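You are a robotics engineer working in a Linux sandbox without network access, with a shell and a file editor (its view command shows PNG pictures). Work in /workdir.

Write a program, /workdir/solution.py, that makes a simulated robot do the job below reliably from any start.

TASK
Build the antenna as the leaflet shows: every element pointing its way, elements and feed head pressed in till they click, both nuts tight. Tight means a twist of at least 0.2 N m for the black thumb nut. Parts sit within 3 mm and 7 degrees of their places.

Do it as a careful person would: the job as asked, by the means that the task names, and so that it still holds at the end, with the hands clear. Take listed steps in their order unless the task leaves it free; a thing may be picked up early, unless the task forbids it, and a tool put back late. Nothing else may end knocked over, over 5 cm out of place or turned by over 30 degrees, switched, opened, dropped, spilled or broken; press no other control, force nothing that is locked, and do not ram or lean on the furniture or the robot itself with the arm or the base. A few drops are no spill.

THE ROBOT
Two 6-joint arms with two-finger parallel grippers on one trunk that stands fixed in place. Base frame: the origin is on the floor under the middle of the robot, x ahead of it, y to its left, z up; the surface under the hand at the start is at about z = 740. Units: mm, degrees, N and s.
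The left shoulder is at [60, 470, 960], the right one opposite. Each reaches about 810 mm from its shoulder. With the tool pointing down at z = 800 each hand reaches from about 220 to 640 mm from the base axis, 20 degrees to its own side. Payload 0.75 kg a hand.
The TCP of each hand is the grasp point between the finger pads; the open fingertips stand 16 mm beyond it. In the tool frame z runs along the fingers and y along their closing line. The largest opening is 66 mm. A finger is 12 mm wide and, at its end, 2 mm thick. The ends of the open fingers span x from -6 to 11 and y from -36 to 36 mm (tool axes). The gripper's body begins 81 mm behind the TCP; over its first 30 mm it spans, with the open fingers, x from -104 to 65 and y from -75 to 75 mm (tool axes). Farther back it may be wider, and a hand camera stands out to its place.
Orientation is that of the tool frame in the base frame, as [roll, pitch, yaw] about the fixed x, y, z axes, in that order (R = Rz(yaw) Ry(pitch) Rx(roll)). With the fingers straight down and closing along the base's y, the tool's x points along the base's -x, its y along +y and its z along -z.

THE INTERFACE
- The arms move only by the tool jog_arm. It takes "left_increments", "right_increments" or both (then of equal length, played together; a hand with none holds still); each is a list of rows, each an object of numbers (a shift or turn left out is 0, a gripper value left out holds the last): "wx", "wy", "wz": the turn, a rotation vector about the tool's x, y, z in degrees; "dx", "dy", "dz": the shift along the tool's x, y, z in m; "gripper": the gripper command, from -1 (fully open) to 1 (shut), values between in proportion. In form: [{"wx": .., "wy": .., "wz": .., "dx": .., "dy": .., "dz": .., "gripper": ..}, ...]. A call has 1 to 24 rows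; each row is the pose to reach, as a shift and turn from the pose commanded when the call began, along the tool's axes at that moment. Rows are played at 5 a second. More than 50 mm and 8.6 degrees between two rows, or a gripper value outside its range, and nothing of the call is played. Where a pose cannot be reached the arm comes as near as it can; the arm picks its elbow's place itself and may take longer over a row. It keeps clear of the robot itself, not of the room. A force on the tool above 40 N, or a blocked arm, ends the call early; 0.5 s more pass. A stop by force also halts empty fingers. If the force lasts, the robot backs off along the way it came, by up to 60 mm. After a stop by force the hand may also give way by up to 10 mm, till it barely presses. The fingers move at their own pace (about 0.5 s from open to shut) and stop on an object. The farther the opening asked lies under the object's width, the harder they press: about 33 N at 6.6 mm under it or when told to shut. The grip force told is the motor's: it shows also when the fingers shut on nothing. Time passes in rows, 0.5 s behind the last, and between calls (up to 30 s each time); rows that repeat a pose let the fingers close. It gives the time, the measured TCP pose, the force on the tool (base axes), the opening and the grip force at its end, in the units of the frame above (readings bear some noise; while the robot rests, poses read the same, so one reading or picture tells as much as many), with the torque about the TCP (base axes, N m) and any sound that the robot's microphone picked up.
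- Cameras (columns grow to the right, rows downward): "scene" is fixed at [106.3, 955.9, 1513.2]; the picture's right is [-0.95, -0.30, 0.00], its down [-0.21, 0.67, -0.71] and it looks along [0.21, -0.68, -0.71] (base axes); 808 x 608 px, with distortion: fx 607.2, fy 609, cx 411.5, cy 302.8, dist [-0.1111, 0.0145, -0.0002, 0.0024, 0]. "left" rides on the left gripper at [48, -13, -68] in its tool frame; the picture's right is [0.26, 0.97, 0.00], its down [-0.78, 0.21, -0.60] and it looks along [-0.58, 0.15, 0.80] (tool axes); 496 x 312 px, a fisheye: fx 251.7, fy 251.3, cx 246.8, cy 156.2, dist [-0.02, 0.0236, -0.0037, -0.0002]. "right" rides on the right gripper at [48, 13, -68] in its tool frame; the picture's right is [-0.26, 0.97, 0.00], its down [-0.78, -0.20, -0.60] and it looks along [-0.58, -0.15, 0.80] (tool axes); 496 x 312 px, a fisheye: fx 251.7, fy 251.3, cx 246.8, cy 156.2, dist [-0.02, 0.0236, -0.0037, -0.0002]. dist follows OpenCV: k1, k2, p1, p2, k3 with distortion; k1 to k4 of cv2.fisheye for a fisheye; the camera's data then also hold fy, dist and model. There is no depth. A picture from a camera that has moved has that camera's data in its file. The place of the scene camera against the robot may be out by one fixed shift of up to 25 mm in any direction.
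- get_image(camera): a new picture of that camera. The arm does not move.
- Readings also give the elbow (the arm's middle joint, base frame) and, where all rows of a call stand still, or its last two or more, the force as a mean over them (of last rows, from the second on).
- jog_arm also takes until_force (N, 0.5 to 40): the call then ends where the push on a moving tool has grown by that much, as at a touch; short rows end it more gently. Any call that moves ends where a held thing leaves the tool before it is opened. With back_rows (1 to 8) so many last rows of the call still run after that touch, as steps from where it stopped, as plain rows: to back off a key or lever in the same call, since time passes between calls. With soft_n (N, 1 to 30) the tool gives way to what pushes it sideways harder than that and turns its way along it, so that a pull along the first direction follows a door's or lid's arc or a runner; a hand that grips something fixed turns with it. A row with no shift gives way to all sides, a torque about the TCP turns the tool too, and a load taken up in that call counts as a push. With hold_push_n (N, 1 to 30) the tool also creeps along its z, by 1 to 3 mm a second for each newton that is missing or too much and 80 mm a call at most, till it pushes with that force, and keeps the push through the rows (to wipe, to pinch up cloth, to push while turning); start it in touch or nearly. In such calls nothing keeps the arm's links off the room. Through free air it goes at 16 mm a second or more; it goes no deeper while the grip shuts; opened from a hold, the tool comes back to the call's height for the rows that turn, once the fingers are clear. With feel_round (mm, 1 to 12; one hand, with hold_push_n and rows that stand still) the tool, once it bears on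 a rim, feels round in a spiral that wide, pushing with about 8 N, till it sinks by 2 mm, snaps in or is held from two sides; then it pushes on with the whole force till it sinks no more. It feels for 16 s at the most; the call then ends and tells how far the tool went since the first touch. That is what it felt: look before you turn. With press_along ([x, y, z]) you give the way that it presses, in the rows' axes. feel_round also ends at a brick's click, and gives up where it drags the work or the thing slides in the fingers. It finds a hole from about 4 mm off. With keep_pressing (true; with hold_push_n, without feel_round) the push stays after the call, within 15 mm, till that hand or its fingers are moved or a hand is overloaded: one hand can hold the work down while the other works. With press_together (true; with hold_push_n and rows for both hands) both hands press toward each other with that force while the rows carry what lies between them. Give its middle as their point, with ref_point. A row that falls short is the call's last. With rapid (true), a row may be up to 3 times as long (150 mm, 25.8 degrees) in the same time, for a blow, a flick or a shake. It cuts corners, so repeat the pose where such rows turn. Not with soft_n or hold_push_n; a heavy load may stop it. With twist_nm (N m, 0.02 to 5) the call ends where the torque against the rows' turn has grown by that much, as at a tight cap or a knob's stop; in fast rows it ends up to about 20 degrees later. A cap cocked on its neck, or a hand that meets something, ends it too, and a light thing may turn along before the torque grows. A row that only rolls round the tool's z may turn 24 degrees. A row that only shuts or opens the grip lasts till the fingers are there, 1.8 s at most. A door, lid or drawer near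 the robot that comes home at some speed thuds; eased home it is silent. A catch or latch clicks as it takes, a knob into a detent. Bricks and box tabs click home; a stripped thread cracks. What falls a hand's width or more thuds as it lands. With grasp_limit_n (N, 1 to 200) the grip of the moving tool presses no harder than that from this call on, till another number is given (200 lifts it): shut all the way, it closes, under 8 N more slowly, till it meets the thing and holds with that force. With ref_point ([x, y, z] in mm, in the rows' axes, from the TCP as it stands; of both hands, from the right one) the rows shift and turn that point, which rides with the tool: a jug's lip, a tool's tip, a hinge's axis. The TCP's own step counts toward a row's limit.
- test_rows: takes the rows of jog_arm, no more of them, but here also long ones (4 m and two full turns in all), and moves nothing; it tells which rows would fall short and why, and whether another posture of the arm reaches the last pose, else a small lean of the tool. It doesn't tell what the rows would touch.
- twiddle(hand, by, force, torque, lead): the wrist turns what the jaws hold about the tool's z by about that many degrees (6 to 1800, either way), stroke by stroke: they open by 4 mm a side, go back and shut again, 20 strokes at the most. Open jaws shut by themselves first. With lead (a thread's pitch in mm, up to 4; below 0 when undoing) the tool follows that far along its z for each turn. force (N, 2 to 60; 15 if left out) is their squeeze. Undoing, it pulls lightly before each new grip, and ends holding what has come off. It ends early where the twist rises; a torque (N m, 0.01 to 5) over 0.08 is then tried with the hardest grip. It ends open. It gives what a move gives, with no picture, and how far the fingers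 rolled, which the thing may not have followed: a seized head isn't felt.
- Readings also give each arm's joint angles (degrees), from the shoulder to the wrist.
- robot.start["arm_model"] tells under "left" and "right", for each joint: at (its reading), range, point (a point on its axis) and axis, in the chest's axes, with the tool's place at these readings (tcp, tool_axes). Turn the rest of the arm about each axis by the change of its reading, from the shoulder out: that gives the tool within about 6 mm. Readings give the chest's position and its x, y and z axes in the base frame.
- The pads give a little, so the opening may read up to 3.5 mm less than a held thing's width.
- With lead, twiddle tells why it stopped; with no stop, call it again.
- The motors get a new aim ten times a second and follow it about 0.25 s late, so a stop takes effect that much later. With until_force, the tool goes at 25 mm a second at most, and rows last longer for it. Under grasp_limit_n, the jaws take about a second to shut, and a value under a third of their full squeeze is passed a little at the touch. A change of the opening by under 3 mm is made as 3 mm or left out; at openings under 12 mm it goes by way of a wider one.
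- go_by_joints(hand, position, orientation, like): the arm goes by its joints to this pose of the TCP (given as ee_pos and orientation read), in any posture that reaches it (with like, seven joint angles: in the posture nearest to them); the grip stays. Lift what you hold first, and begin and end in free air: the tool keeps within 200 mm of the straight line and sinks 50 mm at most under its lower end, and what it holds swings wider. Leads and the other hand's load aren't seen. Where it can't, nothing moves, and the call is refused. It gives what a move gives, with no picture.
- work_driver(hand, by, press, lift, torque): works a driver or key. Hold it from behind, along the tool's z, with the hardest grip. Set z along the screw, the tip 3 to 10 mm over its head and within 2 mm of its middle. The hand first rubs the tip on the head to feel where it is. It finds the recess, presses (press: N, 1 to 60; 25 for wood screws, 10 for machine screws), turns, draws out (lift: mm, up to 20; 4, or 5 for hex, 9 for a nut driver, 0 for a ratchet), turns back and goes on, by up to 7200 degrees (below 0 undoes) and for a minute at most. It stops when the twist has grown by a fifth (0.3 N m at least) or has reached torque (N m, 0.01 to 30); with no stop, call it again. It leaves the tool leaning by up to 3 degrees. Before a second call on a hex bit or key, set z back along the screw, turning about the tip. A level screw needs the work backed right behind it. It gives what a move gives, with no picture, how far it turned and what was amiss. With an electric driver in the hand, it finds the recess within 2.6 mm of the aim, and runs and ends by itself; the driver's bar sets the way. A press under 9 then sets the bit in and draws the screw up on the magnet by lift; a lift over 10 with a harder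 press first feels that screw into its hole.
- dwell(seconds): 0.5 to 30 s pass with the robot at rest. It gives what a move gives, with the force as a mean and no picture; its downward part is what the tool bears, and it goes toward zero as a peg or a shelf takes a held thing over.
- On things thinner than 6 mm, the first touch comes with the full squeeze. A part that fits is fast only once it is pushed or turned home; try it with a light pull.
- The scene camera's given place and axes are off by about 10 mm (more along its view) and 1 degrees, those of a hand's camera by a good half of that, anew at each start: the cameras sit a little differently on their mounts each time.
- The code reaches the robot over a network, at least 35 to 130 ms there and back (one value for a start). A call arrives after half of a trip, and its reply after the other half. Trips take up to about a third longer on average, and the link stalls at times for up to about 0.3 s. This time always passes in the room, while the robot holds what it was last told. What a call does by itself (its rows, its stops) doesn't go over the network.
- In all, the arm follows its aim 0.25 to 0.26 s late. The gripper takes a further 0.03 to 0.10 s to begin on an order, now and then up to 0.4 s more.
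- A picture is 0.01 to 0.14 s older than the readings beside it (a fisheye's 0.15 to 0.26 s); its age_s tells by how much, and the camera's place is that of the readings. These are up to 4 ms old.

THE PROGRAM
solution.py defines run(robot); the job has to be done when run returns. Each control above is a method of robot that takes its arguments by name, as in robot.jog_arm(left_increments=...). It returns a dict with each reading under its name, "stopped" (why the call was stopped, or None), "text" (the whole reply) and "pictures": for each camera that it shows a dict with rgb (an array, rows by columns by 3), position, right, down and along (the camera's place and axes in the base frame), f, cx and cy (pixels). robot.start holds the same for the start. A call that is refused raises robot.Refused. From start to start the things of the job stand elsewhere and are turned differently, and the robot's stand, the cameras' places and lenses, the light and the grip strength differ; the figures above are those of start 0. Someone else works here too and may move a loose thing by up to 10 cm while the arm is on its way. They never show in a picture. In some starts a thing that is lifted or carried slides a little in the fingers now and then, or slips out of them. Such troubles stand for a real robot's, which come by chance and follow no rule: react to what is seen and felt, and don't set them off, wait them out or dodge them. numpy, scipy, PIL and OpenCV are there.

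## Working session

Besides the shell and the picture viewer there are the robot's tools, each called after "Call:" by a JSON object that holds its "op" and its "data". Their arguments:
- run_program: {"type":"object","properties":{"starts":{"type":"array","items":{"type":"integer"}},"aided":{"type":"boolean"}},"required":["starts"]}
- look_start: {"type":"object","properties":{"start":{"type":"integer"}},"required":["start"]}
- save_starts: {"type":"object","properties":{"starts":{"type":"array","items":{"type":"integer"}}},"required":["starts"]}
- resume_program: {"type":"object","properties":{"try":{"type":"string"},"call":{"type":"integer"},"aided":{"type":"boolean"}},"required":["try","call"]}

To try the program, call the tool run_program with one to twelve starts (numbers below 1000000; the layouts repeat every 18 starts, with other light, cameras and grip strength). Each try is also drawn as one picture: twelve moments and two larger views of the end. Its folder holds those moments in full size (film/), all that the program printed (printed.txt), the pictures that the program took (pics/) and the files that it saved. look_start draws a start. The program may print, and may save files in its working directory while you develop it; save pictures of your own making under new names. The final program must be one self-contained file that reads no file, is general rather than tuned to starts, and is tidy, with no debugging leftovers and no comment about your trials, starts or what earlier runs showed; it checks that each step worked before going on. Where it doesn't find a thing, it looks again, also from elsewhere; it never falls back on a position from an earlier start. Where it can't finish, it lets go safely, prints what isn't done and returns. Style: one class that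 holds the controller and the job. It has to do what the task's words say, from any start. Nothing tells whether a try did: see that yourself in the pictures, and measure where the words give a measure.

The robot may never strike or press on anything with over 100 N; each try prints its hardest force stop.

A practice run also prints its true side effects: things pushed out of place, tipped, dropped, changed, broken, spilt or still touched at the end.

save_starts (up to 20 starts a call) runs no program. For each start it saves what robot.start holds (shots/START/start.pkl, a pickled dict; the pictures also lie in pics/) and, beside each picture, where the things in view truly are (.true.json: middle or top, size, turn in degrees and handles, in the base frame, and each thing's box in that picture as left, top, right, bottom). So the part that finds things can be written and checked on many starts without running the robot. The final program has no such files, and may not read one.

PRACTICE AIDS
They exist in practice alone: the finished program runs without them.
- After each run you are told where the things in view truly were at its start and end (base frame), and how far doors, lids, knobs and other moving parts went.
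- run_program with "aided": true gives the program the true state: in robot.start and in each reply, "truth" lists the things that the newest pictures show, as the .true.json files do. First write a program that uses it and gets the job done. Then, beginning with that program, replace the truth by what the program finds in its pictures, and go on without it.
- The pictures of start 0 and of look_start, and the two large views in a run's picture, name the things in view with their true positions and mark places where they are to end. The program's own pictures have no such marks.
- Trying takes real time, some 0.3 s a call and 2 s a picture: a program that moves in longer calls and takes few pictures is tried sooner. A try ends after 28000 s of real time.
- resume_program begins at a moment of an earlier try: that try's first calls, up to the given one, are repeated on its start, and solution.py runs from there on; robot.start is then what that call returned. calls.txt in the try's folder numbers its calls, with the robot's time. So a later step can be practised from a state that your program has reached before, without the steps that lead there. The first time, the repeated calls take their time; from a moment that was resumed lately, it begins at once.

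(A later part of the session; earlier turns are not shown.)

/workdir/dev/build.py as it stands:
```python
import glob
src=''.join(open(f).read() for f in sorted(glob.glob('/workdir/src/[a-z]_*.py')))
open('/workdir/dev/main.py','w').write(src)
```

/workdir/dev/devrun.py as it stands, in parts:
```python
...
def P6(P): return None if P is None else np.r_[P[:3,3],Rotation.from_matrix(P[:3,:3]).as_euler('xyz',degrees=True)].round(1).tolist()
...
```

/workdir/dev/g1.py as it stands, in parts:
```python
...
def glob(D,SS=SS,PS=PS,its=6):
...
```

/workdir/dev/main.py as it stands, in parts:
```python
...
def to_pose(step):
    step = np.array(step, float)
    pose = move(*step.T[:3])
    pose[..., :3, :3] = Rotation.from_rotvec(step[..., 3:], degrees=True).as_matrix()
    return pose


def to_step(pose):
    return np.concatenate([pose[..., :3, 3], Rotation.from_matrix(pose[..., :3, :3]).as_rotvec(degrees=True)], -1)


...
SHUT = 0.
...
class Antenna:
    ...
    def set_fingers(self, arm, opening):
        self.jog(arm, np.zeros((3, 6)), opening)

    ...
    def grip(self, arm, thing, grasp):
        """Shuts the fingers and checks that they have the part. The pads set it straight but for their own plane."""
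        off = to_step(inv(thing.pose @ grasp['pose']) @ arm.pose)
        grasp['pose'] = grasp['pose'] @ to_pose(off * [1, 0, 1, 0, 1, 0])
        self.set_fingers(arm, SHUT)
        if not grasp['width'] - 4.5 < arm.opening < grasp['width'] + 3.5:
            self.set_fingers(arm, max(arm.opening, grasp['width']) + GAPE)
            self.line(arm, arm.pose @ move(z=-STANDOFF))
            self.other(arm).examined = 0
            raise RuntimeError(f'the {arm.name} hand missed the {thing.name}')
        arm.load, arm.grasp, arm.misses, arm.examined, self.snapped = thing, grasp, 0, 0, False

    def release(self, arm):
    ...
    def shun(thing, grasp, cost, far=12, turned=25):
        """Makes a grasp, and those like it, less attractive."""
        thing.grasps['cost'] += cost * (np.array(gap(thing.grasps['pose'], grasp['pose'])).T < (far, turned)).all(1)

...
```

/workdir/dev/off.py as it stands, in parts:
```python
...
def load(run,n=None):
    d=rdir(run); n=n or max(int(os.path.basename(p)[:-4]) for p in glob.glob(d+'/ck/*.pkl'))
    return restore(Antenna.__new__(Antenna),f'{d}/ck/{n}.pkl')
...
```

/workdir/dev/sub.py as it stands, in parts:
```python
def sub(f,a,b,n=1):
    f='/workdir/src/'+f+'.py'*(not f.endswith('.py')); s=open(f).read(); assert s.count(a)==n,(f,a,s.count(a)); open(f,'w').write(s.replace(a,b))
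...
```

```bash
cd /workdir; for r in 040_start116 039_start98 039_start80; do echo == $r; grep -n -i -E "feed|40 N|!!" runs/$r/notes.txt | cut -c1-260 | head -14; done; cat runs/046_start134/printed.txt | cut -c1-150; cd dev; python3 - <<'E'
from devrun import *
import glob
for r in ('040_start116','039_start98','039_start80'):
    cks=sorted(glob.glob(f'/workdir/runs/{r}/ck/*.pkl'),key=lambda p:int(os.path.basename(p)[:-4]))
    if not cks: continue
    st=pickle.load(open(cks[0],'rb'))
    print(r,[(t.kind,P6(t.pose)) for t in st['things'] if t.kind in('feed head','holder','lower boom','rest','upper boom')])
E
```

```text
== 040_start116
1:[507.1, 311.8, 810.0, 0.0, 0.0, -0.3] [14, 8] ['rack', 'rack', 'holder', 'tray', 'tray', 'rest'] missing ['white feed head19']
36:  relocate white feed head19 [476.5, 140.4, 752.1, -180.0, 0.0, -119.2]
38:  search white feed head19 ...
39:  search white feed head19 [383.5, -5.1, 768.5, 90.0, -0.0, 22.9]
43:  search white feed head19 ...
44:  search white feed head19 [248.5, 206.9, 750.9, 90.0, -0.0, -161.3]
46:!! the white feed head cannot be brought to its place
153:!! the left arm was stopped: stopped in row 6 (left hand): the held thing left the tool; the commanded pose is now the measured one
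154:!! the purple element slipped out of the left hand
376: #1488 route white feed head19 16.5 l w8 p[-0.0, -2.6, -18.5] z[-0.0, -0.87, 0.5] y[-1.0, 0.0, 0.0] r w22 p[-0.0, -2.0, -3.5] z[-0.0, -0.5, -0.87] y[1.0, 0.0, -0.0] 
378: #1491 route white feed head19 14.9 l w22 p[-1.0, 0.0, 3.9] z[-0.26, 0.0, 0.97] y[0.0, 1.0, 0.0] r w22 p[0.0, 2.0, -3.5] z[0.0, 0.5, -0.87] y[-1.0, 0.0, 0.0] 
380: #1494 route white feed head19 21.5 l w8 p[-0.0, -3.0, -20.0] z[-0.0, -1.0, -0.0] y[-1.0, 0.0, 0.0] r w22 p[0.0, 2.0, -3.5] z[0.0, 0.5, -0.87] y[1.0, 0.0, 0.0] 
384: #1506 route white feed head19 11.3 l w8 p[-0.0, -3.1, -19.8] z[-0.0, -1.0, -0.0] y[-1.0, 0.0, 0.0] r w22 p[0.0, 2.0, -3.5] z[0.0, 0.5, -0.87] y[1.0, 0.0, 0.0] 
387: #1519 route white feed head19 1.9 r w22 p[0.0, 2.0, -3.8] z[0.0, 0.5, -0.87] y[1.0, 0.0, 0.0] 
== 039_start98
37:!! Not done: red element, orange element, yellow element, green element, blue element, purple element, brass spacer, white spacer, many upper boom, black nut, black nut, red element, orange element, yellow element, green element, blue element, purple elemen
== 039_start80
40:!! Not done: red element, orange element, yellow element, green element, blue element, purple element, brass spacer, white spacer, many upper boom, black nut, black nut, red element, orange element, yellow element, green element, blue element, purple elemen
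the right arm was stopped: stopped in row 8 (right hand): the held thing left the tool; the commanded pose is now the measured one
the orange element slipped out of the right hand
the right arm was stopped: stopped in row 8 (right hand): the held thing left the tool; the commanded pose is now the measured one
the blue element slipped out of the right hand
the left arm was stopped: stopped in row 2 (left hand): the force on the tool passed its limit at 40 N (the readings are from after the stop); the com
the left arm was stopped: stopped in row 2 (left hand): the force on the tool passed its limit at 40 N (the readings are from after the stop); the com
the left arm was stopped: stopped in row 2 (left hand): the force on the tool passed its limit at 40 N (the readings are from after the stop); the com
the right hand missed the red element
The antenna is built.
040_start116 [('lower boom', [507.1, 311.8, 810.0, 0.0, 0.0, -0.3]), ('upper boom', [306.7, 293.0, 767.8, 0.1, 0.1, -0.3]), ('feed head', None), ('holder', [385.4, -1.5, 757.3, 0.0, -0.0, -0.2]), ('rest', [305.6, 119.1, 747.7, 0.0, 0.0, -0.4])]
039_start98 [('lower boom', [506.7, 312.1, 810.0, 0.0, 0.0, -0.3]), ('upper boom', [306.3, 293.3, 767.4, 0.1, 0.0, -0.3]), ('feed head', [249.1, 207.5, 764.5, -147.1, -1.5, -178.4]), ('holder', [384.9, -1.2, 757.3, 0.0, -0.0, -0.0]), ('rest', [305.3, 119.4, 747.6, -0.0, 0.0, -0.2])]
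039_start80 [('lower boom', [506.3, 312.0, 810.0, 0.0, 0.0, -0.3]), ('upper boom', [306.0, 293.2, 767.5, 0.1, 0.0, -0.3]), ('feed head', [249.2, 206.8, 750.9, 90.0, -0.0, -1.9]), ('holder', [384.7, -1.3, 757.2, 0.0, -0.0, 0.1]), ('rest', [304.7, 119.3, 747.7, 0.0, 0.0, -0.3])]
```

```bash
cd /workdir/dev; export OMP_NUM_THREADS=1 OPENBLAS_NUM_THREADS=1; cat > ed.py <<'E'
from sub import *
sub('k_skill','''        """Shuts the fingers and checks that they have the part. The pads set it straight but for their own plane."""
        off = to_step(inv(thing.pose @ grasp['pose']) @ arm.pose)
        grasp['pose'] = grasp['pose'] @ to_pose(off * [1, 0, 1, 0, 1, 0])
        self.set_fingers(arm, SHUT)
''','''        """Shuts the fingers, if they have got to a part, and checks that they have it.
        The pads set it straight but for their own plane."""
        off = to_step(inv(thing.pose @ grasp['pose']) @ arm.pose)
        if norm(off[:3]) < 14:
            self.set_fingers(arm, SHUT)
        else:
            self.shun(thing, grasp, 4)
''')
sub('k_skill','''        arm.load, arm.grasp, arm.misses, arm.examined, self.snapped = thing, grasp, 0, 0, False
''','''        grasp['pose'] = grasp['pose'] @ to_pose(off * [1, 0, 1, 0, 1, 0])
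        arm.load, arm.grasp, arm.misses, arm.examined, self.snapped = thing, grasp, 0, 0, False
''')
E
cat sub.py; python3 ed.py && python3 build.py && diff main.py ../solution.py; grep -h " grip " ../runs/04[0-4]_start*/notes.txt | wc -l; printf "import sys; sys.path.insert(0,'/workdir/dev')\nfrom t4 import run\n" > ../solution.py; df -h /workdir | tail -1
```

```text
def sub(f,a,b,n=1):
    f='/workdir/src/'+f+'.py'*(not f.endswith('.py')); s=open(f).read(); assert s.count(a)==n,(f,a,s.count(a)); open(f,'w').write(s.replace(a,b))
def cut(f,a,b,new):
    f='/workdir/src/'+f+'.py'*(not f.endswith('.py')); s=open(f).read(); i=s.index(a); j=s.index(b,i) if b else len(s); open(f,'w').write(s[:i]+new+s[j:])
1740,1741c1740
<         """Shuts the fingers, if they have got to a part, and checks that they have it.
<         The pads set it straight but for their own plane."""
---
>         """Shuts the fingers and checks that they have the part. The pads set it straight but for their own plane."""
1743,1746c1742,1743
<         if norm(off[:3]) < 14:
<             self.set_fingers(arm, SHUT)
<         else:
<             self.shun(thing, grasp, 4)
---
>         grasp['pose'] = grasp['pose'] @ to_pose(off * [1, 0, 1, 0, 1, 0])
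>         self.set_fingers(arm, SHUT)
1752d1748
<         grasp['pose'] = grasp['pose'] @ to_pose(off * [1, 0, 1, 0, 1, 0])
963
/dev/vda        252G   14G   68G  17% /
```

Call:
{"op": "run_program", "data": {"starts": [152,170,188,146,134]}}

```text
start 152: the program ran to its end; ended at 3112 s after 1553 calls; force stops 1, the hardest at 40 N; side effects: antenna head on the floor; picture: runs/055_start152/film.png
truly, at the start (base frame, mm): upper boom middle [300.0, 120.0, 758.0], turned -90.0 degrees; red antenna element middle [431.0, 576.0, 747.0], turned -6.0 degrees; red antenna element middle [586.0, -125.0, 760.0], turned -90.0 degrees; orange antenna element middle [382.0, 127.0, 747.0], turned -88.0 degrees; orange antenna element middle [381.0, -311.0, 747.0], turned -95.0 degrees; yellow antenna element middle [385.0, 245.0, 747.0], turned -124.0 degrees; yellow antenna element middle [521.0, -310.0, 747.0], turned -46.0 degrees; green antenna element middle [570.0, 626.0, 747.0], turned 48.0 degrees; green antenna element middle [609.0, 144.0, 747.0], turned 46.0 degrees; blue antenna element middle [407.0, 436.0, 747.0], turned 57.0 degrees; purple antenna element middle [608.0, 250.0, 748.0], turned 133.0 degrees; purple antenna element middle [657.0, -263.0, 748.0], turned 52.0 degrees; brass spacer middle [344.0, 342.0, 750.0], turned -19.0 degrees; white spacer middle [446.0, 75.0, 750.0], turned 130.0 degrees; black thumb nut middle [638.0, -72.0, 748.0], turned -29.0 degrees; black thumb nut middle [394.0, -56.0, 748.0], turned 46.0 degrees
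truly, at the end (base frame, mm): upper boom middle [500.0, 140.0, 840.0], turned -90.0 degrees; red antenna element middle [430.0, 274.0, 852.0], turned 90.0 degrees; red antenna element middle [570.0, 275.0, 812.0], turned -90.0 degrees; orange antenna element middle [442.0, 218.0, 812.0], turned 90.0 degrees; orange antenna element middle [558.0, 219.0, 852.0], turned -89.0 degrees; yellow antenna element middle [548.0, 167.0, 812.0], turned -90.0 degrees; yellow antenna element middle [453.0, 167.0, 852.0], turned 90.0 degrees; green antenna element middle [539.0, 121.0, 852.0], turned -90.0 degrees; green antenna element middle [461.0, 121.0, 812.0], turned 90.0 degrees; blue antenna element middle [532.0, 79.0, 812.0], turned -90.0 degrees; blue antenna element middle [469.0, 79.0, 852.0], turned 90.0 degrees; purple antenna element middle [475.0, 39.0, 812.0], turned 90.0 degrees; brass spacer middle [501.0, 314.0, 820.0], turned -79.0 degrees; white spacer middle [500.0, 2.0, 820.0], turned -123.0 degrees; black thumb nut middle [500.0, 314.0, 858.0], turned 42.0 degrees; feed head middle [96.0, 318.0, 11.0], turned -140.0 degrees

start 170: the program ran to its end; ended at 3020 s after 1546 calls; force stops 0; side effects: none; picture: runs/055_start170/film.png
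truly, at the start (base frame, mm): upper boom middle [300.0, 120.0, 758.0], turned -90.0 degrees; red antenna element middle [431.0, 576.0, 747.0], turned -6.0 degrees; red antenna element middle [586.0, -125.0, 760.0], turned -90.0 degrees; orange antenna element middle [382.0, 127.0, 747.0], turned -88.0 degrees; orange antenna element middle [381.0, -311.0, 747.0], turned -95.0 degrees; yellow antenna element middle [385.0, 245.0, 747.0], turned -124.0 degrees; yellow antenna element middle [521.0, -310.0, 747.0], turned -46.0 degrees; green antenna element middle [570.0, 626.0, 747.0], turned 48.0 degrees; green antenna element middle [609.0, 144.0, 747.0], turned 46.0 degrees; blue antenna element middle [407.0, 436.0, 747.0], turned 57.0 degrees; blue antenna element middle [551.0, 19.0, 752.0], turned 44.0 degrees; purple antenna element middle [608.0, 250.0, 748.0], turned 133.0 degrees; purple antenna element middle [657.0, -263.0, 748.0], turned 52.0 degrees; brass spacer middle [344.0, 342.0, 750.0], turned -19.0 degrees; white spacer middle [446.0, 75.0, 750.0], turned 130.0 degrees; black thumb nut middle [638.0, -72.0, 748.0], turned -29.0 degrees
truly, at the end (base frame, mm): upper boom middle [500.0, 140.0, 840.0], turned -90.0 degrees; red antenna element middle [571.0, 275.0, 812.0], turned -90.0 degrees; red antenna element middle [429.0, 276.0, 852.0], turned 90.0 degrees; orange antenna element middle [442.0, 217.0, 812.0], turned 91.0 degrees; orange antenna element middle [558.0, 218.0, 852.0], turned -90.0 degrees; yellow antenna element middle [548.0, 167.0, 812.0], turned -90.0 degrees; yellow antenna element middle [452.0, 167.0, 852.0], turned 90.0 degrees; green antenna element middle [539.0, 121.0, 852.0], turned -90.0 degrees; green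 antenna element middle [461.0, 121.0, 812.0], turned 90.0 degrees; blue antenna element middle [532.0, 79.0, 812.0], turned -90.0 degrees; blue antenna element middle [468.0, 79.0, 852.0], turned 90.0 degrees; purple antenna element middle [475.0, 39.0, 812.0], turned 90.0 degrees; purple antenna element middle [525.0, 39.0, 852.0], turned -90.0 degrees; brass spacer middle [500.0, 314.0, 820.0], turned -28.0 degrees; white spacer middle [500.0, 2.0, 820.0], turned -125.0 degrees; black thumb nut middle [500.0, 2.0, 858.0], turned 57.0 degrees

start 188: the program ran to its end; ended at 1826 s after 839 calls; force stops 0; side effects: none; picture: runs/055_start188/film.png
truly, at the start (base frame, mm): upper boom middle [300.0, 120.0, 758.0], turned -90.0 degrees; red antenna element middle [431.0, 576.0, 747.0], turned -6.0 degrees; red antenna element middle [586.0, -125.0, 760.0], turned -90.0 degrees; orange antenna element middle [382.0, 127.0, 747.0], turned -88.0 degrees; orange antenna element middle [381.0, -311.0, 747.0], turned -95.0 degrees; yellow antenna element middle [385.0, 245.0, 747.0], turned -124.0 degrees; yellow antenna element middle [521.0, -310.0, 747.0], turned -46.0 degrees; green antenna element middle [570.0, 626.0, 747.0], turned 48.0 degrees; green antenna element middle [609.0, 144.0, 747.0], turned 46.0 degrees; blue antenna element middle [407.0, 436.0, 747.0], turned 57.0 degrees; blue antenna element middle [551.0, 19.0, 752.0], turned 44.0 degrees; purple antenna element middle [608.0, 250.0, 748.0], turned 133.0 degrees; purple antenna element middle [657.0, -263.0, 748.0], turned 52.0 degrees; brass spacer middle [344.0, 342.0, 750.0], turned -19.0 degrees; white spacer middle [446.0, 75.0, 750.0], turned 130.0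 degrees; black thumb nut middle [638.0, -72.0, 748.0], turned -29.0 degrees
truly, at the end (base frame, mm): upper boom middle [500.0, 140.0, 840.0], turned -90.0 degrees; red antenna element middle [571.0, 275.0, 812.0], turned -90.0 degrees; red antenna element middle [375.0, -133.0, 747.0], turned 22.0 degrees; orange antenna element middle [442.0, 218.0, 812.0], turned 90.0 degrees; orange antenna element middle [381.0, -311.0, 747.0], turned -95.0 degrees; yellow antenna element middle [548.0, 167.0, 812.0], turned -90.0 degrees; yellow antenna element middle [521.0, -310.0, 747.0], turned -46.0 degrees; green antenna element middle [570.0, 626.0, 747.0], turned 48.0 degrees; green antenna element middle [461.0, 121.0, 812.0], turned 90.0 degrees; blue antenna element middle [407.0, 436.0, 747.0], turned 57.0 degrees; blue antenna element middle [532.0, 79.0, 812.0], turned -90.0 degrees; purple antenna element middle [657.0, -263.0, 748.0], turned 52.0 degrees; brass spacer middle [500.0, 314.0, 820.0], turned -21.0 degrees; black thumb nut middle [651.0, 5.0, 748.0], turned -31.0 degrees; black thumb nut middle [500.0, 314.0, 858.0], turned 43.0 degrees; feed head middle [244.0, 213.0, 751.0], turned 163.0 degrees

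start 146: the program ran to its end; ended at 2558 s after 1294 calls; force stops 0; side effects: none; picture: runs/055_start146/film.png
truly, at the start (base frame, mm): upper boom middle [426.0, 198.0, 758.0], turned 177.0 degrees; red antenna element middle [668.0, 585.0, 747.0], turned 72.0 degrees; red antenna element middle [311.0, -206.0, 747.0], turned -179.0 degrees; orange antenna element middle [397.0, 458.0, 761.0], turned 90.0 degrees; orange antenna element middle [331.0, -19.0, 761.0], turned 83.0 degrees; yellow antenna element middle [472.0, 348.0, 752.0], turned 86.0 degrees; yellow antenna element middle [569.0, 76.0, 747.0], turned -155.0 degrees; green antenna element middle [389.0, 684.0, 747.0], turned 67.0 degrees; green antenna element middle [328.0, -303.0, 747.0], turned -12.0 degrees; blue antenna element middle [594.0, 281.0, 747.0], turned -99.0 degrees; blue antenna element middle [580.0, -35.0, 747.0], turned -128.0 degrees; purple antenna element middle [602.0, 408.0, 748.0], turned -56.0 degrees; purple antenna element middle [648.0, -148.0, 748.0], turned -24.0 degrees; brass spacer middle [384.0, 513.0, 750.0], turned 78.0 degrees; white spacer middle [283.0, 338.0, 750.0], turned -104.0 degrees; black thumb nut middle [576.0, -236.0, 748.0], turned 167.0 degrees
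truly, at the end (base frame, mm): upper boom middle [450.0, 190.0, 840.0], turned -90.0 degrees; red antenna element middle [520.0, 326.0, 812.0], turned -89.0 degrees; red antenna element middle [380.0, 325.0, 852.0], turned 90.0 degrees; orange antenna element middle [392.0, 267.0, 812.0], turned 91.0 degrees; orange antenna element middle [508.0, 267.0, 852.0], turned -90.0 degrees; yellow antenna element middle [403.0, 217.0, 852.0], turned 90.0 degrees; yellow antenna element middle [498.0, 217.0, 812.0], turned -90.0 degrees; green antenna element middle [411.0, 171.0, 812.0], turned 90.0 degrees; green antenna element middle [489.0, 171.0, 852.0], turned -90.0 degrees; blue antenna element middle [481.0, 129.0, 812.0], turned -89.0 degrees; blue antenna element middle [419.0, 129.0, 852.0], turned 90.0 degrees; purple antenna element middle [424.0, 89.0, 812.0], turned 90.0 degrees; purple antenna element middle [476.0, 89.0, 852.0], turned -90.0 degrees; white spacer middle [450.0, 52.0, 820.0], turned 32.0 degrees; black thumb nut middle [450.0, 52.0, 858.0], turned -175.0 degrees; feed head middle [450.0, 13.0, 856.0], turned 180.0 degrees

start 134: the program ran to its end; ended at 3376 s after 1815 calls; force stops 5, the hardest at 40 N; side effects: none; picture: runs/055_start134/film.png
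truly, at the start (base frame, mm): upper boom middle [300.0, 120.0, 758.0], turned -90.0 degrees; red antenna element middle [431.0, 576.0, 747.0], turned -6.0 degrees; red antenna element middle [586.0, -125.0, 760.0], turned -90.0 degrees; orange antenna element middle [382.0, 127.0, 747.0], turned -88.0 degrees; orange antenna element middle [381.0, -311.0, 747.0], turned -95.0 degrees; yellow antenna element middle [385.0, 245.0, 747.0], turned -124.0 degrees; yellow antenna element middle [521.0, -310.0, 747.0], turned -46.0 degrees; green antenna element middle [570.0, 626.0, 747.0], turned 48.0 degrees; green antenna element middle [609.0, 144.0, 747.0], turned 46.0 degrees; blue antenna element middle [407.0, 436.0, 747.0], turned 57.0 degrees; purple antenna element middle [608.0, 250.0, 748.0], turned 133.0 degrees; purple antenna element middle [657.0, -263.0, 748.0], turned 52.0 degrees; brass spacer middle [344.0, 342.0, 750.0], turned -19.0 degrees; white spacer middle [446.0, 75.0, 750.0], turned 130.0 degrees; black thumb nut middle [638.0, -72.0, 748.0], turned -29.0 degrees; black thumb nut middle [394.0, -56.0, 748.0], turned 46.0 degrees
truly, at the end (base frame, mm): upper boom middle [500.0, 140.0, 840.0], turned -90.0 degrees; red antenna element middle [571.0, 275.0, 812.0], turned -90.0 degrees; red antenna element middle [430.0, 275.0, 852.0], turned 90.0 degrees; orange antenna element middle [442.0, 218.0, 812.0], turned 90.0 degrees; orange antenna element middle [558.0, 218.0, 852.0], turned -90.0 degrees; yellow antenna element middle [547.0, 167.0, 812.0], turned -90.0 degrees; yellow antenna element middle [453.0, 167.0, 852.0], turned 90.0 degrees; green antenna element middle [539.0, 121.0, 852.0], turned -90.0 degrees; green antenna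 element middle [461.0, 120.0, 812.0], turned 91.0 degrees; blue antenna element middle [469.0, 79.0, 852.0], turned 90.0 degrees; purple antenna element middle [475.0, 39.0, 812.0], turned 90.0 degrees; purple antenna element middle [526.0, 39.0, 852.0], turned -90.0 degrees; white spacer middle [500.0, 2.0, 820.0], turned -76.0 degrees; black thumb nut middle [500.0, 2.0, 858.0], turned 12.0 degrees; feed head middle [500.0, -37.0, 856.0], turned 180.0 degrees; spacer board middle [305.0, 450.0, 750.0], turned -90.0 degrees
```

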